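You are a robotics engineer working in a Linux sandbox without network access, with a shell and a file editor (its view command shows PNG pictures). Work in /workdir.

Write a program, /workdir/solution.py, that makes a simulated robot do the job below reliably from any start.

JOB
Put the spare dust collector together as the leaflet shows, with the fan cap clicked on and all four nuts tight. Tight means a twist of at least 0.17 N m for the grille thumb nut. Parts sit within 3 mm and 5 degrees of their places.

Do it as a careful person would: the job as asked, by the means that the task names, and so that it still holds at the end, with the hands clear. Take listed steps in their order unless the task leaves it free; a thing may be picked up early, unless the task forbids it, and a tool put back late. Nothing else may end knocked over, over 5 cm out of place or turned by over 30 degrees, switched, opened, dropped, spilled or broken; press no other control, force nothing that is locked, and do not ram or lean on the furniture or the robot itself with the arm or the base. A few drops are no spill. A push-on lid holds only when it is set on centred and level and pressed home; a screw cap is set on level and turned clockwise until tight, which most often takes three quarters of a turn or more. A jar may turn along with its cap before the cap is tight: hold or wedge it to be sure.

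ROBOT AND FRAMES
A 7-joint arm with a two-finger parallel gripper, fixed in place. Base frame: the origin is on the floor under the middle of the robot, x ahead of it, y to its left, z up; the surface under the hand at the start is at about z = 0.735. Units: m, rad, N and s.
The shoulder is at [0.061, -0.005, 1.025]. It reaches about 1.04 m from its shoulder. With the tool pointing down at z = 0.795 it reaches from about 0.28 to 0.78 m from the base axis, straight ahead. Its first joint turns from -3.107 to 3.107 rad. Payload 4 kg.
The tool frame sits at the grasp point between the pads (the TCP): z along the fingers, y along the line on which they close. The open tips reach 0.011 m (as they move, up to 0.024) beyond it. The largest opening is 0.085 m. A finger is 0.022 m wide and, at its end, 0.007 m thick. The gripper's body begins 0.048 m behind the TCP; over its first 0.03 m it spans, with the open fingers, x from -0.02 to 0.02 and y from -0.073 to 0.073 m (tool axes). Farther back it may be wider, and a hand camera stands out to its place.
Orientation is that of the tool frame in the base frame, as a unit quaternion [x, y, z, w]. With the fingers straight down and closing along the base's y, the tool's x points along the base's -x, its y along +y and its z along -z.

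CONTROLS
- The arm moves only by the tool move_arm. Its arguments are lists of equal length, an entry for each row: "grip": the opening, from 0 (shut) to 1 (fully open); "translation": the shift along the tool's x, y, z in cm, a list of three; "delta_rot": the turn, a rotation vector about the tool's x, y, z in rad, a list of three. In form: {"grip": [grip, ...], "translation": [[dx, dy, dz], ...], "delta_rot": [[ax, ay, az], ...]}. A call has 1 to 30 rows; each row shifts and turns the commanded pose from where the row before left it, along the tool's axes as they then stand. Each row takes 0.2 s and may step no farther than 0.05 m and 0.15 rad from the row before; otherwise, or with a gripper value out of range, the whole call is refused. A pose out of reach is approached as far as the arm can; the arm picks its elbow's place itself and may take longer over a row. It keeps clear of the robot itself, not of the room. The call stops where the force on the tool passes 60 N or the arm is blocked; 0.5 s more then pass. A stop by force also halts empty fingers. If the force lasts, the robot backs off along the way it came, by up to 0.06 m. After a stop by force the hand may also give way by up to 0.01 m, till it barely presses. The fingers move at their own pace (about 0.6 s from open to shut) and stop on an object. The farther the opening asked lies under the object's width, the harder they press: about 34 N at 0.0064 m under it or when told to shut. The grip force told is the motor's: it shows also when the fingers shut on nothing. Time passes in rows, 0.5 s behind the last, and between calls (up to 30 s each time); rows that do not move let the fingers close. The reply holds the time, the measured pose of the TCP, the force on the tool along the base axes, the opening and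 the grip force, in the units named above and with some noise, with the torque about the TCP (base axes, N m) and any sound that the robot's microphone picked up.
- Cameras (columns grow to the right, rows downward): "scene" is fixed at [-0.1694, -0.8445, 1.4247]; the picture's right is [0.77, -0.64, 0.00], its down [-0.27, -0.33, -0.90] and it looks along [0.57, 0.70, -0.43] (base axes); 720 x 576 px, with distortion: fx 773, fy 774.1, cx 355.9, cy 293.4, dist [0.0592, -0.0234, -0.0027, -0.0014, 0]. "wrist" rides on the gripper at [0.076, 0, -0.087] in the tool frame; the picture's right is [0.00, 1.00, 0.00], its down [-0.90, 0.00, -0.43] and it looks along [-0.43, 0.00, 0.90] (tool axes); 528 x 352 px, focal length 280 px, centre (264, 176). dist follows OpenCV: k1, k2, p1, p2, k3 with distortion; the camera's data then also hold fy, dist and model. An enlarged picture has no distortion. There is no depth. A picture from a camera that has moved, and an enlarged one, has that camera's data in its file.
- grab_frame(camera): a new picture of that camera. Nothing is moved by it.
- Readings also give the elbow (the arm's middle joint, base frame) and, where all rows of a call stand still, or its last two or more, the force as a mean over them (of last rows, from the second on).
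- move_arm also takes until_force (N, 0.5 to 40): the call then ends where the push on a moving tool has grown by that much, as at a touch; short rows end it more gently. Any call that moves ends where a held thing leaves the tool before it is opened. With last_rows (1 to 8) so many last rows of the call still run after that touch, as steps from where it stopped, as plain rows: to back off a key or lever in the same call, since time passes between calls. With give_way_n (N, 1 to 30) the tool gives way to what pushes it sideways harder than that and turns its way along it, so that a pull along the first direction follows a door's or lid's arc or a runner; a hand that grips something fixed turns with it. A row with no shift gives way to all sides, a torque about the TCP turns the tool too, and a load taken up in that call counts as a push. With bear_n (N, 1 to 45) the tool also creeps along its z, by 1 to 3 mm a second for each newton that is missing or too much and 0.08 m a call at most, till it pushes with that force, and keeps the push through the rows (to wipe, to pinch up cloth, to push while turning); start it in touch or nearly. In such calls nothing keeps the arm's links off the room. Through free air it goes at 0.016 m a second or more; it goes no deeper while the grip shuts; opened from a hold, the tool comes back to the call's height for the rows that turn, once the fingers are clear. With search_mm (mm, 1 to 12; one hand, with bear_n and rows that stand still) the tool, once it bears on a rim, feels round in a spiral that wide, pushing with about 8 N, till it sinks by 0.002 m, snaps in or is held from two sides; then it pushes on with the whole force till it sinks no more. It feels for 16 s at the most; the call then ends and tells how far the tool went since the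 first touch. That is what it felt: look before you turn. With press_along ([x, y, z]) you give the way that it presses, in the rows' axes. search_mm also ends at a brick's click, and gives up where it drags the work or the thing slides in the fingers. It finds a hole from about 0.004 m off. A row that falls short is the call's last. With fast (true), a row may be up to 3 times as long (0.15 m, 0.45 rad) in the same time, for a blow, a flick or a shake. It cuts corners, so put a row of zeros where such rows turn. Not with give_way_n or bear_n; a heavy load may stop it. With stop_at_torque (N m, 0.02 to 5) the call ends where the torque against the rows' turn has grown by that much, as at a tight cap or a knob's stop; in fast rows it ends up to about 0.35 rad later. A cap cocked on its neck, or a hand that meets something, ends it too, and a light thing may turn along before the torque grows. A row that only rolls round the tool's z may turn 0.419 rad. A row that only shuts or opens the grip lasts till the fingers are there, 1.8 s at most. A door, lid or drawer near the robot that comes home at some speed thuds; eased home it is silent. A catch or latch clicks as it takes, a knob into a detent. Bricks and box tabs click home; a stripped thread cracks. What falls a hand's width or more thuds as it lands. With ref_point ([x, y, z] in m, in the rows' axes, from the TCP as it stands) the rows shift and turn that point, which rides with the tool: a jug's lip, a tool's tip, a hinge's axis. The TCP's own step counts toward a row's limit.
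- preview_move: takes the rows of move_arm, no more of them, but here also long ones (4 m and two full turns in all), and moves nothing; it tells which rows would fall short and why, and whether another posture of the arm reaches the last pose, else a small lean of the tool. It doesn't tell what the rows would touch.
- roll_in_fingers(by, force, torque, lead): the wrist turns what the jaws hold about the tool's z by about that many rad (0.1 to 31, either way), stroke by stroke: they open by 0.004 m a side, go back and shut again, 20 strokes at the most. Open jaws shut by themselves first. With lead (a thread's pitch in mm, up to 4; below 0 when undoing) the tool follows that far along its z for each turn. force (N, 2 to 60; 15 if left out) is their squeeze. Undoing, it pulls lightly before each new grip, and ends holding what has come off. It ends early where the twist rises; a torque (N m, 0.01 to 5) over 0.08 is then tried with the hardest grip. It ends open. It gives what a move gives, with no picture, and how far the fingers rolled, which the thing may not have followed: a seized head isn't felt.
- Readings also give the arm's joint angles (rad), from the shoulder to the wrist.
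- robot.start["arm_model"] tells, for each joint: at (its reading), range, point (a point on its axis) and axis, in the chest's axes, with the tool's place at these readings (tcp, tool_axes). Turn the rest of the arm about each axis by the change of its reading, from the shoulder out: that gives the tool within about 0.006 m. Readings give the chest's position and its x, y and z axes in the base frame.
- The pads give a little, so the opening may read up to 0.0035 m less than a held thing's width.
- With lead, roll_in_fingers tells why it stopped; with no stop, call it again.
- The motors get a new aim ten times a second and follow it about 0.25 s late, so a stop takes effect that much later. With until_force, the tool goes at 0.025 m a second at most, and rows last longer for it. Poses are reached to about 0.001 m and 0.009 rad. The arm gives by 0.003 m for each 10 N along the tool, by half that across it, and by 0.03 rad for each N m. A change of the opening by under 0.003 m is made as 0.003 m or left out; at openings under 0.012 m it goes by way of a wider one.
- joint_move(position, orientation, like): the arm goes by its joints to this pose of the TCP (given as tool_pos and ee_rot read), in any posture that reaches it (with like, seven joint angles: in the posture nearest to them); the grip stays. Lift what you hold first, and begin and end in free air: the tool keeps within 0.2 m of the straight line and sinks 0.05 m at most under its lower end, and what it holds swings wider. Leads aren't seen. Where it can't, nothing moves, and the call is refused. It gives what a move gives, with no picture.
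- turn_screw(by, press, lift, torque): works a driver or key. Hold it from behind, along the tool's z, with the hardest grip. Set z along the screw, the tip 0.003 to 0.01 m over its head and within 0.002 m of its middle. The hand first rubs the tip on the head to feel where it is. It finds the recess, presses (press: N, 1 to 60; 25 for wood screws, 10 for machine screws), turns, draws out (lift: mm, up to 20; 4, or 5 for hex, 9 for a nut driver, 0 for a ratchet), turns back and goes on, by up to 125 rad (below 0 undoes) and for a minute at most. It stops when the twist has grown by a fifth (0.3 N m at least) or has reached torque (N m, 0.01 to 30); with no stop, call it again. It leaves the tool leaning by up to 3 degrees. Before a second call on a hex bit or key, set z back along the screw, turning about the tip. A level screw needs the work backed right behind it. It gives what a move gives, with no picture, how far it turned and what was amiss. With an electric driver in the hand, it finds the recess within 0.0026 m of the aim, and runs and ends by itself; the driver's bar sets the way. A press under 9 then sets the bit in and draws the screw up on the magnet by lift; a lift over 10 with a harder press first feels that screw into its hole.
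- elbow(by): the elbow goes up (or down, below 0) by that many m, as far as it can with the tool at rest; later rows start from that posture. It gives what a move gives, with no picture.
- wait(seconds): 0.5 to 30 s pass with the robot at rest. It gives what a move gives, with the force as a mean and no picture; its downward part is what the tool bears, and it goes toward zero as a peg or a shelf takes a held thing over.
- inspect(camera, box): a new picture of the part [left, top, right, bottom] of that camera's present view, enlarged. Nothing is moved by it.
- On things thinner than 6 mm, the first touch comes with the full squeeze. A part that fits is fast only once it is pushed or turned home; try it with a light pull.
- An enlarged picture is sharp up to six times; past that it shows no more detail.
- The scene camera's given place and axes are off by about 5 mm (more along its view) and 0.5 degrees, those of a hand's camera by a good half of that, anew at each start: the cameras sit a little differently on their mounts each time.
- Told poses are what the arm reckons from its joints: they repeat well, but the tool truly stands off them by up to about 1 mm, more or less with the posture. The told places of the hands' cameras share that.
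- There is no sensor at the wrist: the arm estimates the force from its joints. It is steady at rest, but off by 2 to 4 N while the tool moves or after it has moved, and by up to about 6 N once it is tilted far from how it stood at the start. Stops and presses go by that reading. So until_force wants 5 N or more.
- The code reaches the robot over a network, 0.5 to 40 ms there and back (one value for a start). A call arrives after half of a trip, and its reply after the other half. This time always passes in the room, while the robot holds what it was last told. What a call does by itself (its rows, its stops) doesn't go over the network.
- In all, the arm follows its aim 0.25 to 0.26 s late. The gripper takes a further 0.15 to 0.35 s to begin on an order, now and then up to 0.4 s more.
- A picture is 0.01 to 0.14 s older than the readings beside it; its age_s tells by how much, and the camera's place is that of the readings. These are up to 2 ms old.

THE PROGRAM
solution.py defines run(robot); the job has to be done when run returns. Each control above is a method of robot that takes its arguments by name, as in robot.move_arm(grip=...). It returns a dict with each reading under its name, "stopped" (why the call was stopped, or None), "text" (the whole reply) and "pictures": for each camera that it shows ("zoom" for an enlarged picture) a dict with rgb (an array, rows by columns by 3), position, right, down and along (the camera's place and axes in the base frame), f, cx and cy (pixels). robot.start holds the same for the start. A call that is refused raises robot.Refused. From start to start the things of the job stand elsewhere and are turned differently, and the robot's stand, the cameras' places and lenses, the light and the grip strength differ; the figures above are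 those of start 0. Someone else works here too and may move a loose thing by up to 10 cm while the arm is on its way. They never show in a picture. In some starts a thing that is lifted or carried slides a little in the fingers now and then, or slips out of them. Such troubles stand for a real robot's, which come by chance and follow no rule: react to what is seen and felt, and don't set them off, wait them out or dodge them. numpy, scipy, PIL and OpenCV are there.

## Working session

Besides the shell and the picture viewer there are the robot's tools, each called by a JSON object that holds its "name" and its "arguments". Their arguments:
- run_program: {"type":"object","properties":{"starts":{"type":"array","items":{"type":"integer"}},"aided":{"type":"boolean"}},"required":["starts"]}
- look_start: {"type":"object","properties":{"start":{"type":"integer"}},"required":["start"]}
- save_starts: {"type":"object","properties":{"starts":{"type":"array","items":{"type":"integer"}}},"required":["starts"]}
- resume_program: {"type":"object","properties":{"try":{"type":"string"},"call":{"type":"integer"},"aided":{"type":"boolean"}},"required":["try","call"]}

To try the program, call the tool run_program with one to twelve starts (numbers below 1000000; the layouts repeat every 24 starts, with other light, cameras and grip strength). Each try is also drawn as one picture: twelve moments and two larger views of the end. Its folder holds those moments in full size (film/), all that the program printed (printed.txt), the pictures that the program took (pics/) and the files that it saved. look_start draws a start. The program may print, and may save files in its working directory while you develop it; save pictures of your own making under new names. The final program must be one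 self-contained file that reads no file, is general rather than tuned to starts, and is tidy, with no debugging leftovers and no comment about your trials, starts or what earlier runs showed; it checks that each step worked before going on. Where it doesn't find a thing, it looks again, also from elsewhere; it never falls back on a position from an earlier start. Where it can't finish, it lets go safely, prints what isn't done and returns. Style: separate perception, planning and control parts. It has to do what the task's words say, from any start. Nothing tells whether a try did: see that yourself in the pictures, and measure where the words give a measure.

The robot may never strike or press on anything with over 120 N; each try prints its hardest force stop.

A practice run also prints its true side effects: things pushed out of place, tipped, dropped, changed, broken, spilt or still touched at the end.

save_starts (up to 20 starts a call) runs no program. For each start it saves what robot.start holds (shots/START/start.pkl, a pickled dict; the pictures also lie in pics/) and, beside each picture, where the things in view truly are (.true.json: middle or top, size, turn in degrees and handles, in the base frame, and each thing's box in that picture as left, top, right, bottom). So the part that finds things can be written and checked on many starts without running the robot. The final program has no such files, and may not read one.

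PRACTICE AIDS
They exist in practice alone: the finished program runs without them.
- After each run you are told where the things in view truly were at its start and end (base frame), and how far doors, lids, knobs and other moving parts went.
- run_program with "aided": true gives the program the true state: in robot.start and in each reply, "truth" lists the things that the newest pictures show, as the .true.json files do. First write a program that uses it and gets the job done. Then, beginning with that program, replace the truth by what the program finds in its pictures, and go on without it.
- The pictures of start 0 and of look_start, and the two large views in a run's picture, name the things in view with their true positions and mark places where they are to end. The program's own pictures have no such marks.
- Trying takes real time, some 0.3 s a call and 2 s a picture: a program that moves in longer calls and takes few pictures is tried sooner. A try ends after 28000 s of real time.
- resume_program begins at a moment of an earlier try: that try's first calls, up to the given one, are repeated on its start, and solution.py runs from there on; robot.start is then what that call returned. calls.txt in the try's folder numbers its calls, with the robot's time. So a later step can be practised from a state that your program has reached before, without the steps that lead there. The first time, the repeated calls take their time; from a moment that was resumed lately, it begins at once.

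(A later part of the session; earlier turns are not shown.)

```bash
cd /workdir && ls && wc -l src/* tools/* dev/*
```

```text
__pycache__
dev
pics
runs
shots
solution.py
src
start0
tools
view
   97 src/a_head.py
  188 src/b_shapes.py
  116 src/c_models.py
  197 src/d_fit.py
   62 src/explore_lib.py
   73 src/g_reach.py
   78 src/k_arm.py
    3 tools/build.sh
    1 tools/cal19.npy
   15 tools/dev.py
    0 tools/dims.json
  100 tools/fitdims.py
   13 tools/mont.py
   44 dev/collect.py
  987 total
```

```bash
cd /workdir && cat src/a_head.py src/b_shapes.py src/c_models.py
```

```text
"""Assembles the spare dust collector in the order of its leaflet.

Sections: geometry, part models, perception, planning, control, the job.
Lengths are in metres unless they are multiplied by MM; angles are in radians.
"""
import math

import cv2
import numpy as np
from scipy.spatial.transform import Rotation

MM = 0.001
UP = np.array([0.0, 0.0, 1.0])


# =============================================================================
# Geometry
# =============================================================================

def turn(vector):
    """Rotation matrix of a rotation vector."""
    return cv2.Rodrigues(np.asarray(vector, float))[0]


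def turn_of(matrix):
    """Rotation vector of a rotation matrix."""
    return Rotation.from_matrix(matrix).as_rotvec()


def yawed(angle):
    return turn([0.0, 0.0, angle])


def unit(vectors):
    vectors = np.asarray(vectors, float)
    return vectors / np.maximum(np.linalg.norm(vectors, axis=-1, keepdims=True), 1e-12)


def norm(vector):
    return float(np.linalg.norm(vector))


def wrap(angle, period=2 * math.pi):
    return (angle + period / 2) % period - period / 2


def turn_between(a, b):
    """The smallest rotation that takes direction a to direction b."""
    axis = np.cross(a, b)
    if norm(axis) < 1e-9 and np.dot(a, b) < 0:
        return turn(math.pi * unit(np.cross(a, [0.6, 0.8, 0.0])))
    return turn(unit(axis) * math.atan2(norm(axis), np.dot(a, b)))


class Pose:
    """A rigid placement: rotation R and position p."""

    def __init__(self, p=(0.0, 0.0, 0.0), R=None):
        self.p = np.array(p, float)
        self.R = np.eye(3) if R is None else np.array(R, float)

    @staticmethod
    def flat(x, y, z, yaw=0.0):
        return Pose((x, y, z), yawed(yaw))

    def __matmul__(self, other):
        return Pose(self.p + self.R @ other.p, self.R @ other.R)

    def __call__(self, points):
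        return np.asarray(points) @ self.R.T + self.p

    def inverse(self):
        return Pose(-self.R.T @ self.p, self.R.T)

    def shifted(self, shift):
        return Pose(self.p + shift, self.R)

    def raised(self, height):
        return self.shifted(height * UP)

    def turned(self, vector, about=None):
        """Turned by a rotation vector about a point, both in the outer frame."""
        about = self.p if about is None else np.asarray(about)
        rotation = turn(vector)
        return Pose(about + rotation @ (self.p - about), rotation @ self.R)

    def toward(self, other, share):
        return Pose(self.p + share * (other.p - self.p),
                    self.R @ turn(share * turn_of(self.R.T @ other.R)))

    @property
    def yaw(self):
        return math.atan2(self.R[1, 0] - self.R[0, 1], self.R[0, 0] + self.R[1, 1])

    @property
    def tilt(self):
        return math.acos(min(1.0, max(-1.0, self.R[2, 2])))


# =============================================================================
# Part models
# =============================================================================

class Block:
    """An upright prism on a rounded rectangle, solid or with a bore (sizes in mm).

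    `edges` names the edges that show in pictures: T top, t top of the bore, B bottom,
    b bottom of the bore, S upright outline. `fillet` rounds the top edge.
    """

    def __init__(self, half, radius, heights, at=(0, 0), bore=None, edges="TtBS", fillet=0.0,
                 lobes=None, place=None):
        self.half = np.broadcast_to(np.array(half, float), 2) * MM
        self.radius = radius * MM
        self.low, self.high = heights[0] * MM, heights[1] * MM
        self.bore = None if bore is None else (
            np.broadcast_to(np.array(bore[0], float), 2) * MM, bore[1] * MM)
        self.edges, self.fillet, self.lobes = edges, fillet * MM, lobes
        self.place = place or Pose((at[0] * MM, at[1] * MM, 0.0))

    @staticmethod
    def disc(radius, heights, at=(0, 0), bore=None, **options):
        return Block(radius, radius, heights, at, bore and (bore, bore), **options)

    @staticmethod
    def outline(half, radius, step):
        """Points and outward normals round a rounded rectangle."""
        points, normals = [], []
        for k, sign in enumerate(((1, 1), (-1, 1), (-1, -1), (1, -1))):
            centre = (half - radius) * sign
            count = int(round(radius * math.pi / 2 / step + 0.25))
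            if half.max() - radius < 1e-5:
                count = max(count, 5)
            angles = (k + (np.arange(count) + 0.5) / max(count, 1)) * math.pi / 2
            arc = np.c_[np.cos(angles), np.sin(angles)]
            points.append(centre + radius * arc)
            normals.append(arc)
            out = np.array([(0, 1), (-1, 0), (0, -1), (1, 0)][k], float)
            length = 2 * (half - radius)[k % 2]
            count = int(round(length / step))
            run = (np.arange(count) + 0.5)[:, None] / max(count, 1) * length
            points.append(centre + radius * out + run * np.array([-out[1], out[0]]))
            normals.append(np.tile(out, (count, 1)))
        return np.vstack(points), np.vstack(normals)

    def rim(self, step):
        if self.lobes is None:
            return self.outline(self.half, self.radius, step)
        count, depth = self.lobes[0], self.lobes[1] * MM
        angles = np.arange(6 * count) * math.pi / (3 * count)
        radial = np.c_[np.cos(angles), np.sin(angles)]
        reach = self.radius - depth * (1 - np.cos(count * angles)) / 2
        slope = depth * count * np.sin(count * angles) / 2 / reach
        return radial * reach[:, None], unit(radial + slope[:, None] * radial[:, ::-1] * (-1, 1))

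    def samples(self, eye, step):
        """Edge points as seen from `eye`: rows of point, tangent and the way out of the solid."""
        eye = self.place.inverse()(eye)
        rows = []

        def ring(points, normals, height, upward, fillet=0.0):
            point = np.c_[points, np.full(len(points), height)]
            out = np.c_[normals, np.zeros(len(points))]
            tangent = np.cross(UP, out)
            if fillet:
                point -= fillet * (out + UP)
                side = unit(np.cross(tangent, point - eye))
                side *= np.sign(side @ UP + (side * out).sum(1))[:, None]
                point += fillet * side
                keep = (side[:, 2] > -0.05) & ((side * out).sum(1) > -0.05)
                rows.append(np.hstack([point, tangent, side])[keep])
            else:
                across = out if upward == 0 else out + upward * UP
                rows.append(np.hstack([point, tangent, across]))

        if "T" in self.edges:
            ring(*self.rim(step), self.high, 0, self.fillet)
        if "B" in self.edges:
            ring(*self.rim(step), self.low, -1)
        if self.bore is not None:
            points, normals = self.outline(*self.bore, step)
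            if "t" in self.edges:
                ring(points, -normals, self.high, 0)
            if "b" in self.edges:
                ring(points, -normals, self.low, 0)
        if "S" in self.edges:
            top = self.high - self.fillet
            count = max(2, int(round((top - self.low) / step)))
            heights = self.low + (np.arange(count) + 0.5) / count * (top - self.low)
            radius = self.radius - (0 if self.lobes is None else 0.15 * self.lobes[1] * MM)
            for sign in ((1, 1), (-1, 1), (-1, -1), (1, -1)):
                centre = (self.half - self.radius) * sign
                away = eye[:2] - centre
                if norm(away) < max(radius * 1.05, 0.12 * abs(eye[2] - top)):
                    continue
                for side in (-1, 1):
                    angle = math.atan2(away[1], away[0]) + side * math.acos(radius / norm(away))
                    out = np.array([math.cos(angle), math.sin(angle)])
                    if (out * sign).min() >= 0:
                        line = np.tile(np.r_[centre + radius * out, 0, UP, out, 0], (count, 1))
                        line[:, 2] = heights
                        rows.append(line)
        rows = np.vstack(rows) if rows else np.zeros((0, 9))
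        return np.hstack([self.place(rows[:, :3]), rows[:, 3:6] @ self.place.R.T,
                          rows[:, 6:] @ self.place.R.T])

    @staticmethod
    def depth(points, half, radius):
        """Signed distance of plane points from a rounded rectangle."""
        q = np.abs(points) - (half - radius)
        outside = np.hypot(np.maximum(q[..., 0], 0), np.maximum(q[..., 1], 0))
        return outside + np.minimum(np.maximum(q[..., 0], q[..., 1]), 0) - radius

    def distance(self, points):
        """Signed distance of points from the block."""
        points = self.place.inverse()(points)
        side = self.depth(points[:, :2], self.half, self.radius)
        if self.bore is not None:
            side = np.maximum(side, -self.depth(points[:, :2], *self.bore))
        upright = np.maximum(points[:, 2] - self.high, self.low - points[:, 2])
        outside = np.hypot(np.maximum(side, 0), np.maximum(upright, 0))
        return outside + np.minimum(np.maximum(side, upright), 0)

    def skin(self, step=5 * MM):
        """Points on the block's upright faces."""
        rim = self.rim(step)[0]
        heights = np.linspace(self.low, self.high, 1 + int((self.high - self.low) / step + 0.9))
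        return self.place(np.vstack([np.c_[rim, np.full(len(rim), z)] for z in heights]))

    def hides(self, points, eye, margin):
        """Which points lie behind the block; a margin grows it (or shrinks it, below 0)."""
        local = self.place.inverse()
        points, eye = local(points), local(eye)
        if margin < 0:
            margin -= 0.3 * self.fillet
        high = np.r_[self.half, self.high] + margin
        low = np.r_[-self.half, self.low] - margin
        ray = eye - points
        ray[np.abs(ray) < 1e-9] = 1e-9
        a, b = (low - points) / ray, (high - points) / ray
        enter = np.maximum(np.minimum(a, b).max(1), 0)
        leave = np.minimum(np.maximum(a, b).min(1), 1)
        hidden = enter < leave
        index = np.flatnonzero(hidden)
        if len(index):
            shares = enter[index, None] + (leave - enter)[index, None] * np.linspace(0.002, 0.998, 14)
            path = points[index, None, :2] + shares[..., None] * ray[index, None, :2]
            if self.lobes is not None and margin < 0:
                margin -= self.lobes[1] * MM
            inside = self.depth(path, self.half, self.radius) < margin
            if self.bore is not None:
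                inside &= self.depth(path, *self.bore) > -margin
            hidden[index] = inside.any(1)
        return hidden


class Blade(Block):
    """A flat blade that widens along its x from a root to a tip with rounded corners."""

    def __init__(self, root, tip, radius, thickness, place):
        super().__init__((tip[0], tip[1] + 1), 0, (-thickness / 2, thickness / 2), edges="TB",
                         place=place)
        self.root, self.tip = np.array(root) * MM, np.array(tip) * MM
        self.corner = radius * MM
        self.flank = unit([self.root[1] - self.tip[1], self.tip[0] - self.root[0]])

    def rim(self, step):
        along = np.array([self.flank[1], -self.flank[0]])
        centre_x = self.tip[0] - self.corner
        start = self.root - self.corner * self.flank
        centre = start + along * (centre_x - start[0]) / along[0]
        angles = np.array([0.25, 0.5, 0.75]) * math.atan2(self.flank[1], self.flank[0])
        arc = np.c_[np.cos(angles), np.sin(angles)]
        shares = np.linspace(0.1, 1, max(3, int(0.02 / step)))[:, None]
        points = np.vstack([start + shares * (centre - start) + self.corner * self.flank,
                            centre + self.corner * arc,
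                            [(self.tip[0], centre[1] * share) for share in (0.25, 0.75)]])
        normals = np.vstack([np.tile(self.flank, (len(shares), 1)), arc, [(1, 0), (1, 0)]])
        return np.vstack([points, points * (1, -1)]), np.vstack([normals, normals * (1, -1)])

    def depth(self, points, half, radius):
        folded = np.stack([points[..., 0], np.abs(points[..., 1])], -1)
        flank, end = (folded - self.root) @ self.flank, folded[..., 0] - self.tip[0]
        corner = 0.62 * (flank + end) + 0.3 * self.corner
        return np.maximum.reduce([flank, end, corner, self.root[0] - folded[..., 0]])


CORNERS = ((1, 1), (-1, 1), (-1, -1), (1, -1))
STUDS = [(61 * a, 61 * b) for a, b in CORNERS]


class Kind:
    """A kind of part: its blocks (origin in the middle of its underside) and how to tell it.

    `period` is the turn about its axis that maps it onto itself (0 for a round part), and
    `face` the height of the edges by which it is spotted from above.
    """

    def __init__(self, name, count, period, face, blocks):
        self.name, self.count, self.period, self.blocks = name, count, period, blocks
        self.face = face * MM
        corners = np.vstack([block.place(np.array([
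            (a * block.half[0], b * block.half[1], height)
            for a, b in CORNERS for height in (block.low, block.high)])) for block in blocks])
        self.half = np.abs(corners[:, :2]).max(0)
        self.height = corners[:, 2].max()
        self.middle = np.array([0.0, 0.0, self.height / 2])
        self.step = min(3.5 * MM, max(0.9 * MM, max(2 * self.half.max(), self.height) / 40))
        self.skin = np.vstack([block.skin() for block in blocks])
        self.radius = float(np.hypot(self.skin[:, 0], self.skin[:, 1]).max())

    def hides(self, points, eye, margin):
        hidden = np.zeros(len(points), bool)
        for block in self.blocks:
            hidden |= block.hides(points, eye, margin)
        return hidden

    def visible_edges(self, eye):
        rows = np.vstack([block.samples(eye, self.step) for block in self.blocks])
        lifted = rows[:, :3] + 0.3 * MM * unit(eye - rows[:, :3])
        return rows[~self.hides(lifted, eye, -0.12 * MM)]

    def distance(self, points):
        return np.min([block.distance(points) for block in self.blocks], axis=0)


HOUSING = Kind("housing", 1, math.pi / 2, 60.5, [
    Block(80, 12.5, (4, 60.5), bore=(76.5, 9.2)),
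    Block(78, 10.5, (0, 11.6), edges=""),
    Block(78, 10.5, (11.5, 11.6), bore=(76.5, 9.2), edges="t"),
    Block(24.5, 5, (11.6, 19), bore=(20.5, 3.4), edges="TtB"),
    *[Block.disc(3, (11.6, 98.9), at, edges="TS", fillet=1.2) for at in STUDS]])

MOTOR = Kind("motor", 1, math.pi / 2, 19.6, [
    Block(19.95, 5.1, (0.4, 19.4), fillet=0.8),
    Block.disc(14, (19.4, 19.8), edges="T"),
    Block.disc(4, (19.8, 42.4), edges="TS", fillet=1.2)])

FAN = Kind("fan wheel", 1, 2 * math.pi / 7, 6, [
    Block.disc(12.9, (0, 17), bore=4.35, edges="Tt"),
    *[Blade((12, 4.15), (47.8, 12.5), 4.5, 1.6,
            Pose((0, 0, 5.2 * MM), yawed(k * 2 * math.pi / 7) @ turn([0.29, 0, 0])))
      for k in range(7)]])

CAP = Kind("fan cap", 1, 0, 9.6, [Block.disc(9.43, (0.4, 9.9), fillet=1)])

SLEEVE = Kind("spacer sleeve", 4, 0, 49.8, [Block.disc(7.96, (0.3, 49.8), bore=3.6)])

FRAME = Kind("filter frame", 1, math.pi, 22.2, [
    Block(80, 12.5, (0.3, 22.1), bore=(76.9, 9.5)),
    Block(78, 10.5, (0, 5), edges=""),
    Block(78, 10.5, (4.9, 5), bore=(76.9, 9.5), edges="t"),
    Block((2.05, 30), 1, (5, 21.7), edges="T"),
    *[Block.disc(7.55, (5, 23), at, bore=3.45, edges="TtS") for at in STUDS],
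    *[Block((23.6, 51.6), 3.1, (5, 10), (x, 0), bore=((20.5, 48.5), 1), edges="Tt")
      for x in (-36, 36)],
    *[Block((17, 14), 1, (4.9, 5), (x, y), bore=((15.85, 12.85), 0.5), edges="t")
      for x in (-36, 36) for y in (-31, 0, 31)]])

FILTER = Kind("filter", 2, math.pi, 16.8, [
    Block((19.95, 47.9), 1.9, (0.1, 16.8), bore=((18, 46.1), 0.5)),
    Block((18.5, 46.5), 0.5, (0, 15), edges="")])

GRILLE = Kind("grille", 1, 2 * math.pi, 3, [
    Block(80, 12.7, (0, 3), edges="T"),
    Block.disc(6.85, (3, 18), fillet=1),
    *[Block.disc(2.9, (3, 13.7), (x, 62), fillet=1) for x in (-26, 26)],
    *[Block.disc(5, (2.9, 3), at, bore=3.35, edges="t") for at in STUDS],
    *[Block((20, 3), 1, (2.9, 3), (x, y), bore=((18.4, 1.95), 1.9), edges="t")
      for x in (-36, 36) for y in range(-45, 37, 9)]])

NUT = Kind("thumb nut", 4, math.pi / 6, 13.9, [
    Block.disc(12.52, (0.1, 13.9), bore=3.38, lobes=(12, 0.97))])

REST = Kind("wrist rest", 1, math.pi, 22, [Block((42, 15), 9.3, (1.5, 24), fillet=3.5)])

KINDS = (HOUSING, FRAME, GRILLE, FAN, REST, FILTER, MOTOR, NUT, SLEEVE, CAP)

OPENING = 85.1 * MM
PAD_HALF_WIDTH = 11 * MM
CAMERA = Pose((76.3 * MM, 0.1 * MM, -85.8 * MM),
              np.array([[0, 1, 0], [-0.90268, 0, -0.43031], [-0.43031, 0, 0.90268]]).T)


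def tip_reach(width):
    """How far the fingertips lie beyond the TCP at an opening."""
    return math.sqrt((57.5 * MM) ** 2 - (width / 2 - 5.7 * MM) ** 2) - 33.3 * MM


def finger_blocks(width):
    """Pads, fingers and links in the tool frame."""
    tip, gap = tip_reach(width) / MM, width / 2 / MM
    sizes = ((11, 0, 7.5, tip - 38, tip), (8, 7, 13.5, tip - 38, tip - 14),
             (19.5, 1, 15, tip - 70, tip - 38), (13.5, 1, 32, tip - 70, tip - 39))
    return [Block((half, (outer - inner) / 2), 0, (low, high), (0, side * (gap + (inner + outer) / 2)))
            for half, inner, outer, low, high in sizes for side in (-1, 1)]


HAND_BODY = [Block((20, 70), 5, (-95, -52)), Block((38, 43), 30, (-140, -52)),
             Block.disc(47, (-310, -140)), Block((42, 48), 10, (-172, -136), (42, 0)),
             Block((21, 18), 3, (-122, -78), (83, 0))]
```

```bash
cd /workdir && cat src/d_fit.py src/g_reach.py src/k_arm.py dev/collect.py tools/dev.py tools/build.sh
```

```text
# =============================================================================
# Perception
# =============================================================================

DIRECTIONS = 8


def sample(image, pixels):
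    """Bilinear values of an image at an array of (column, row) points."""
    pixels = np.asarray(pixels, np.float32)
    grid = pixels.reshape(len(pixels), -1, 2)
    values = cv2.remap(image, grid, None, cv2.INTER_LINEAR, borderMode=cv2.BORDER_REPLICATE)
    return values.reshape(pixels.shape[:-1] + image.shape[2:])


def gradients(image, blur):
    smooth = cv2.GaussianBlur(image, (0, 0), blur)
    return (cv2.Scharr(smooth, cv2.CV_32F, 1, 0, scale=1 / 32),
            cv2.Scharr(smooth, cv2.CV_32F, 0, 1, scale=1 / 32))


def direction_bins(normals):
    angles = np.arctan2(normals[..., 1], normals[..., 0])
    return np.round(angles / math.pi * DIRECTIONS).astype(int) % DIRECTIONS


def edge_distances(gx, gy, floor):
    """For each direction, the distance of every pixel from the nearest edge that faces that way."""
    xx, yy, xy = (gx * gx).mean(2), (gy * gy).mean(2), (gx * gy).mean(2)
    angle = 0.5 * np.arctan2(2 * xy, xx - yy)
    strength = np.sqrt(xx + yy) * 16
    edges = cv2.Canny((strength * np.cos(angle)).astype(np.int16),
                      (strength * np.sin(angle)).astype(np.int16),
                      16 * floor, 26 * floor, L2gradient=True) > 0
    maps = []
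    for k in range(DIRECTIONS):
        facing = np.abs(wrap(angle - k * math.pi / DIRECTIONS, math.pi)) < math.pi / DIRECTIONS
        maps.append(cv2.distanceTransform((~(edges & facing)).astype(np.uint8), cv2.DIST_L2, 3))
    return np.minimum(maps, 99.0)


class View:
    """An enlarged picture of the hand camera, with the tool pose and opening it was taken at."""

    def __init__(self, picture, mount, width):
        self.image = np.asarray(picture["rgb"], np.float32)
        self.size = np.array(self.image.shape[1::-1])
        self.f = picture["f"]
        self.centre = np.array([picture["cx"], picture["cy"]]) - 0.5
        axes = np.array([picture["right"], picture["down"], picture["along"]]).T
        self.told = Pose(picture["position"], Rotation.from_matrix(axes).as_matrix())
        self.camera = self.told @ mount
        self.tool = self.told @ CAMERA.inverse()
        self.fingers = finger_blocks(width)
        self.gx, self.gy = gradients(self.image, 0.8)
        grain = float(np.percentile(np.sqrt((self.gx ** 2 + self.gy ** 2).mean(2)), 30))
        self.floor = min(max(1.6, 3.0 * grain), 4.5)
        self.distances = edge_distances(self.gx, self.gy, self.floor)

    def project(self, points):
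        local = self.camera.inverse()(points)
        return self.centre + self.f * local[..., :2] / np.maximum(local[..., 2:], 1e-3)

    def shows(self, points, others=(), border=3):
        """Which points lie in the picture, clear of the fingers and of the other parts."""
        pixels = self.project(points)
        seen = ((pixels > border) & (pixels < self.size - 1 - border)).all(1)
        local = self.tool.inverse()
        for block in self.fingers:
            seen &= ~block.hides(local(points), local(self.camera.p), 1.0 * MM)
        for kind, pose in others:
            local = pose.inverse()
            lifted = points + 1.5 * MM * unit(self.camera.p - points)
            seen &= ~kind.hides(local(lifted), local(self.camera.p), 0.4 * MM)
        return seen

    def motion(self, points, about):
        """Pixel motion of points for each shift along, and turn about, the base axes (n, 2, 6)."""
        local = self.camera.inverse()(points)
        slope = np.zeros((len(points), 2, 3))
        slope[:, 0, 0] = slope[:, 1, 1] = 1
        slope[:, :, 2] = -local[:, :2] / local[:, 2:]
        slope = slope * (self.f / local[:, 2])[:, None, None] @ self.camera.R.T
        return np.concatenate([slope, np.cross((points - about)[:, None], slope)], axis=2)

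    def nearest_edges(self, pixels, normals, reach):
        """Offset along each normal to the best edge within reach, and whether there is one."""
        steps = np.arange(-math.ceil(reach) - 1, math.ceil(reach) + 1.1, 0.5)
        line = pixels[:, None] + steps[None, :, None] * normals[:, None]
        tangents = normals[:, ::-1] * (-1, 1)
        gx, gy = (np.mean([sample(g, line + k * tangents[:, None]) for k in (-1.2, 0, 1.2)], axis=0)
                  for g in (self.gx, self.gy))
        nx, ny = normals[:, 0, None, None], normals[:, 1, None, None]
        across = np.sqrt(((gx * nx + gy * ny) ** 2).mean(2))
        along = np.sqrt(((gy * nx - gx * ny) ** 2).mean(2))
        middle = across[:, 1:-1]
        peak = ((middle >= across[:, 2:]) & (middle > across[:, :-2]) & (middle > self.floor)
                & (along[:, 1:-1] < 0.6 * middle))
        merit = peak * np.sqrt(np.minimum(middle, 25)) * np.exp(-(steps[1:-1] / reach) ** 2 * 1.5)
        best, rows = merit.argmax(1) + 1, np.arange(len(pixels))
        before, here, after = (across[rows, best + k] for k in (-1, 0, 1))
        offsets = steps[best] + 0.25 * (before - after) / np.minimum(before - 2 * here + after, -1e-6)
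        found = (merit.max(1) > 0) & (np.abs(offsets) <= reach)
        return np.where(found, offsets, 0.0), found


def spread(shift, angles, axes=None):
    """Covariance of a pose from deviations (mm and degrees) along the given axes."""
    deviations = np.r_[np.broadcast_to(shift, 3) * MM, np.radians(np.broadcast_to(angles, 3))]
    frame = np.kron(np.eye(2), np.eye(3) if axes is None else axes)
    return frame @ np.diag(deviations ** 2) @ frame.T


def nudged(kind, pose, change):
    """The pose after a shift and a turn about the part's middle."""
    return pose.turned(change[3:], pose(kind.middle)).shifted(change[:3])


def change_between(kind, start, end):
    return np.r_[end(kind.middle) - start(kind.middle), turn_of(end.R @ start.R.T)]


class Match:
    """A model laid on one picture: its pose, how much of it was found and how firmly."""

    def __init__(self, pose, support=0.0, share=0.0, information=None, covariance=None):
        self.pose, self.support, self.share = pose, support, share
        self.information, self.covariance = information, covariance


def model_edges(kind, pose, view, others):
    """Edge points of a model that the view should show, their pixels, normals and share of all."""
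    rows = kind.visible_edges(pose.inverse()(view.camera.p))
    points = pose(rows[:, :3])
    pixels = view.project(points)
    tangents = view.project(points + 1e-4 * rows[:, 3:6] @ pose.R.T) - pixels
    seen = view.shows(points, others) if len(points) else np.zeros(0, bool)
    normals = unit(tangents[:, ::-1] * (-1, 1))
    return points[seen], pixels[seen], normals[seen], seen.sum() / max(len(seen), 1)


def coarse_change(view, pixels, normals, motion, covariance):
    """The change of pose, within the covariance, that best lays the points on the picture's edges."""
    random = np.random.default_rng(0)
    chosen = random.permutation(len(pixels))[:220]
    pixels, bins = pixels[chosen], direction_bins(normals[chosen])
    root = np.linalg.cholesky(covariance + 1e-14 * np.eye(6))
    motion = motion[chosen] @ root
    extent = math.sqrt((motion ** 2).sum((1, 2)).mean())
    if extent < 1.5:
        return np.zeros(6)
    motion = motion.reshape(-1, 6).astype(np.float32)
    trials, scale = random.normal(size=(2500, 6)) * 1.2, 1.0
    trials[0] = 0
    while True:
        tolerance = max(1.5, 0.3 * scale * extent)
        moved = (trials.astype(np.float32) @ motion.T).reshape(len(trials), -1, 2) + pixels + 0.5
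        columns = np.clip(moved[..., 0].astype(int), 0, view.size[0] - 1)
        rows = np.clip(moved[..., 1].astype(int), 0, view.size[1] - 1)
        merit = np.maximum(0, 1 - view.distances[bins, rows, columns] / (1.5 * tolerance)).mean(1)
        best = trials[np.argsort(0.002 * (trials ** 2).sum(1) - merit)[:25]]
        if scale * extent < 2.0:
            return root @ best[0]
        scale *= 0.5
        trials = np.repeat(best, 32, axis=0) + random.normal(size=(800, 6)) * scale * 0.7
        trials[:25] = best


def match(kind, view, guess, covariance, others=()):
    """Lay a model on a picture, starting from a guess of the given covariance."""
    pose = guess
    points, pixels, normals, share = model_edges(kind, pose, view, others)
    if len(points) < 12:
        return Match(guess)
    pose = nudged(kind, pose, coarse_change(
        view, pixels, normals, view.motion(points, pose(kind.middle)), covariance))
    prior = np.linalg.inv(covariance + 1e-14 * np.eye(6))
    pixel_size = norm(pose(kind.middle) - view.camera.p) / view.f
    noise = math.hypot(0.3, 0.05 * MM / pixel_size)
    for reach in (9, 6, 4):
        points, pixels, normals, share = model_edges(kind, pose, view, others)
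        if len(points) < 12:
            return Match(guess)
        local = pose.inverse()(points)
        for _ in range(3):
            points = pose(local)
            offsets, found = view.nearest_edges(view.project(points), normals, reach * noise + 0.5)
            slope = np.einsum("ni,nij->nj", normals, view.motion(points, pose(kind.middle)))
            weights = found / (1 + (offsets / (0.4 * reach * noise)) ** 2)
            weights *= min(1.0, 30 / len(points)) / noise ** 2
            information = slope.T @ (slope * weights[:, None])
            pull = slope.T @ (offsets * weights) - prior @ change_between(kind, guess, pose)
            pose = nudged(kind, pose, np.linalg.solve(information + prior, pull))
    support = float((found & (np.abs(offsets) < 3 * noise)).mean())
    return Match(pose, support, share, information, np.linalg.inv(information + prior))


# =============================================================================
# Planning
# =============================================================================

TOOL_DOWN = np.diag([-1.0, 1.0, -1.0])
SPIN_LIMIT = 2.85


class Reach:
    """What the arm can reach with its elbow up, from the arm model.

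    The tool's orientation is told by its lean (a level rotation vector) and its spin, which is
    0 with the camera on the far side and is bounded by the last joint.
    """

    def __init__(self, start):
        model, chest = start["arm_model"], Pose(start["chest position"], np.array(start["chest axes"]).T)
        points, axes = chest(model["point"]), unit(np.array(model["axis"]) @ chest.R.T)
        self.shoulder = np.r_[points[0, :2], points[1, 2]]
        self.upper = abs((points[3] - points[1]) @ axes[2])
        self.fore = abs((points[5] - points[3]) @ axes[4])
        self.hand = abs((chest(model["tcp"]) - points[5]) @ axes[6])
        self.longest = self.upper + self.fore - 22 * MM

    def wrist(self, tool):
        return tool.p - self.hand * tool.R[:, 2] - self.shoulder

    def bearing(self, point):
        return math.atan2(point[1] - self.shoulder[1], point[0] - self.shoulder[0])

    def radius(self, point):
        return norm(np.asarray(point)[:2] - self.shoulder[:2])

    def joints(self, tool):
        wrist = self.wrist(tool)
        span = min(norm(wrist), self.upper + self.fore)
        elbow = math.acos(np.clip(
            (span ** 2 - self.upper ** 2 - self.fore ** 2) / (2 * self.upper * self.fore), -1, 1))
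        base = math.atan2(wrist[1], wrist[0])
        lift = (math.atan2(norm(wrist[:2]), wrist[2])
                - math.atan2(self.fore * math.sin(elbow), self.upper + self.fore * math.cos(elbow)))
        rest = (yawed(base) @ turn([0, lift + elbow, 0])).T @ tool.R @ yawed(math.pi)
        twist = math.atan2(rest[1, 2], rest[0, 2])
        bend = math.acos(np.clip(rest[2, 2], -1, 1))
        roll = math.atan2(rest[2, 1], -rest[2, 0])
        return np.array([base, lift, 0.0, elbow, -twist, bend, -roll])

    def allows(self, tool):
        if not 0.27 < norm(self.wrist(tool)) <= self.longest:
            return False
        joints = self.joints(tool)
        return (0.15 < joints[5] < 1.95 and abs(joints[4]) < 1.45 and abs(joints[6]) < SPIN_LIMIT
                and abs(self.lean_and_spin(tool)[1]) < SPIN_LIMIT
                and abs(joints[6] - self.lean_and_spin(tool)[1]) < 2.0)

    def lean_and_spin(self, tool):
        lean = turn_of(turn_between(-UP, tool.R[:, 2]))
        upright = Pose(R=turn(-lean) @ tool.R @ TOOL_DOWN)
        return lean, wrap(upright.yaw - self.bearing(tool.p) + math.pi)

    def orientation(self, point, lean, spin):
        return turn(lean) @ yawed(self.bearing(point) + spin - math.pi) @ TOOL_DOWN

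    def outward_lean(self, point, angle):
        return yawed(self.bearing(point)) @ np.array([0.0, -angle, 0.0])

    def drawn_in(self, tool):
        """The pose, shifted toward the base as far as it is out of reach."""
        wrist = self.wrist(tool)
        room = math.sqrt(max((self.longest + 5 * MM) ** 2 - wrist[2] ** 2, 0.01))
        return tool.shifted(np.r_[unit(wrist[:2]) * min(0.0, room - norm(wrist[:2])), 0.0])


# =============================================================================
# Control
# =============================================================================

class Setback(Exception):
    """A step went wrong in a way that trying it anew may mend."""


class Slipped(Setback):
    """The held part has left the fingers."""


class Arm:
    """Moves the tool along poses of the base frame and keeps the latest readings."""

    def __init__(self, robot):
        self.robot = robot
        self.opening = OPENING
        self.mount = Pose()
        self.read(robot.start)
        self.aim = self.pose

    def read(self, reply):
        self.reply = reply
        self.pose = Pose(reply["tool_pos"], Rotation.from_quat(reply["ee_rot"]).as_matrix())
        self.joints = np.array(reply["joint angles"])
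        self.width = reply["width"]
        self.force = np.array(reply.get("mean force", reply["wrist_force"]))
        self.stopped = reply.get("stopped") or ""
        return reply

    def rows(self, poses, **options):
        """One call that runs through the poses. Returns whether it ran to its end."""
        shifts, turns, last = [], [], self.aim
        for pose in poses:
            shifts.append((last.R.T @ (pose.p - last.p) * 100).tolist())
            turns.append(turn_of(last.R.T @ pose.R).tolist())
            last = pose
        grip = float(np.clip(self.opening / OPENING, 0, 1))
        self.read(self.robot.move_arm(grip=[grip] * len(poses), translation=shifts,
                                      delta_rot=turns, **options))
        if self.stopped or "bear_n" in options or "give_way_n" in options:
            self.aim = self.pose
        elif norm(self.pose.p - last.p) > 1e-6 + 3 * MM or options:
            self.aim = last
        else:
            self.aim = last.toward(self.pose, 0.25) if np.any(shifts) or np.any(turns) else last
        return not self.stopped

    def follow(self, corners, step=30 * MM, swing=0.13, **options):
        """Go through the poses in rows of at most that step and swing."""
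        poses, last = [], self.aim
        for corner in corners:
            count = max(1, math.ceil(norm(corner.p - last.p) / step - 1e-6),
                        math.ceil(norm(turn_of(last.R.T @ corner.R)) / swing - 1e-6))
            poses += [last.toward(corner, (k + 1) / count) for k in range(count)]
            last = corner
        return all(self.rows(poses[k:k + 30], **options) for k in range(0, len(poses), 30))

    def rest(self, rows=2, **options):
        return self.rows([self.aim] * rows, **options)

    def set_opening(self, opening):
        self.opening = min(max(opening, 0.0), OPENING)
        self.rest(1)

    def jump(self, pose, joints):
        """Go to a pose by the joints, in the posture nearest to the given one."""
        self.read(self.robot.joint_move(position=pose.p.tolist(),
                                        orientation=Rotation.from_matrix(pose.R).as_quat().tolist(),
                                        like=np.clip(joints, -3.0, 3.0).tolist()))
        self.aim = self.pose

    def picture(self, box):
        reply = self.robot.inspect(camera="wrist", box=[int(round(side)) for side in box])
        return View(reply["pictures"]["zoom"], self.mount, self.width)

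import pickle
np.set_printoptions(suppress=True,linewidth=200,precision=3)
def run(robot):
    arm=Arm(robot); reach=Reach(robot.start); log=[]
    print(reach.__dict__)
    T={}
    for t in robot.start['truth']: T.setdefault(t['name'],[]).append(t)
    def view_pose(pt,dist,spins,row=112,lean0=-0.25):
        ray=CAMERA.R@unit([0,(row-176)/279.5,1])
        best=None
        for spin in spins:
            for side in (1,0.5,0):
              for lean in np.arange(0,0.9,0.05):
                R=reach.orientation(pt,reach.outward_lean(pt,lean),spin)@turn([0,0.23*side,0])
                tool=Pose(pt-dist*R@ray-R@CAMERA.p,R)
                if reach.allows(tool):
                    c=math.acos(-(R@ray)[2])
                    if best is None or c<best[0]: best=(c,tool)
        return best
    def go(tool):
        la,sa=reach.lean_and_spin(arm.aim); lb,sb=reach.lean_and_spin(tool); a=arm.aim
        sa=arm.joints[6]+wrap(sa-arm.joints[6])
        n=int(max(norm(tool.p-a.p)/0.04,abs(sb-sa)/0.12,norm(lb-la)/0.1))+1; P=[]
        for k in range(1,n+1):
            s=k/n; p=a.p+s*(tool.p-a.p); P.append(reach.drawn_in(Pose(p,reach.orientation(p,la+s*(lb-la),sa+s*(sb-sa)))))
        ok=arm.follow(P+[tool],step=0.045,swing=0.145)
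        print('go',tool.p,'ok',ok,arm.stopped,'err',(arm.pose.p-tool.p)*1000,'q',arm.joints,'ik',reach.joints(tool),arm.reply['t'])
    def shot(box,tag):
        r=robot.inspect(camera='wrist',box=box); log.append(dict(tag=tag,pic=r['pictures']['zoom'],truth=r['truth'],width=arm.width))
    for x,ys in ((0.45,(-0.42,-0.13,0.16,0.45,0.7)),(0.72,(0.7,0.45,0.16,-0.13,-0.42))):
        for y in ys:
            b=view_pose(np.array([x,y,0.75]),0.40,[1.57])
            if b is None: print('none',x,y); continue
            print('oblique',b[0]); go(b[1]); shot([96,0,432,224],'survey')
    c=np.array(T['dust collector housing'][0]['centre'])
    for spin,dist in ((2.6,0.33),(1.3,0.30),(0,0.33),(-1.3,0.30),(-2.6,0.33)):
        b=view_pose(c,dist,[spin]); go(b[1]); shot([96,0,432,224],'calib')
    for spin,lean,pitch in ((-2.6,0.35,0),(-1.57,0,-0.4),(1.57,0,-0.4),(2.6,0.35,0)):
        ray=CAMERA.R@unit([0,(112-176)/279.5,1])
        for extra in np.arange(0,0.6,0.05):
            R=reach.orientation(c,reach.outward_lean(c,lean+extra),spin)@turn([0,pitch,0]); tool=Pose(c-0.30*R@ray-R@CAMERA.p,R)
            if reach.allows(tool): go(tool); shot([96,0,432,224],'tilt'); break
    pickle.dump(dict(log=log,truth=robot.start['truth']),open('log.pkl','wb'))
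import sys,pickle,json,os,glob,time
sys.path.insert(0,'/workdir/tools')
from mont import montage
for f in sorted(glob.glob('/workdir/src/[a-y]_*.py')): exec(compile(open(f).read(),f,'exec'))
np.set_printoptions(suppress=True,linewidth=200,precision=2)
TK={'dust collector housing':HOUSING,'fan motor':MOTOR,'fan wheel':FAN,'fan cap':CAP,'wrist rest':REST,'pleated filter':FILTER,'grille thumb nut':NUT,'spacer sleeve':SLEEVE,'filter frame':FRAME,'slotted grille':GRILLE}
def tpose(t): return Pose.flat(t['centre'][0],t['centre'][1],t['foot_top_z'][0] if t['tilt']<1 else t['centre'][2]-0.009,np.radians(t['yaw']))
def draw(view,items,scale=2,others=()):
    im=cv2.resize(view.image[...,::-1].astype(np.uint8),None,fx=scale,fy=scale,interpolation=cv2.INTER_CUBIC)
    for kind,pose in items:
        P,px,n,sh=model_edges(kind,pose,view,others)
        if len(P)==0: continue
        off,f=view.nearest_edges(px,n,2.0)
        for p,g,o in zip(px,f,off): cv2.circle(im,tuple(np.round((p+0.5)*scale*8-4).astype(int)),9,(0,200,0) if g and abs(o)<1.2 else (0,0,255),-1,cv2.LINE_AA,3)
    return im
#!/bin/bash
# usage: build.sh [extra dev file]
cd /workdir; cat src/[a-y]_*.py "$@" > solution.py; python3 -m py_compile solution.py && wc -l solution.py
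```

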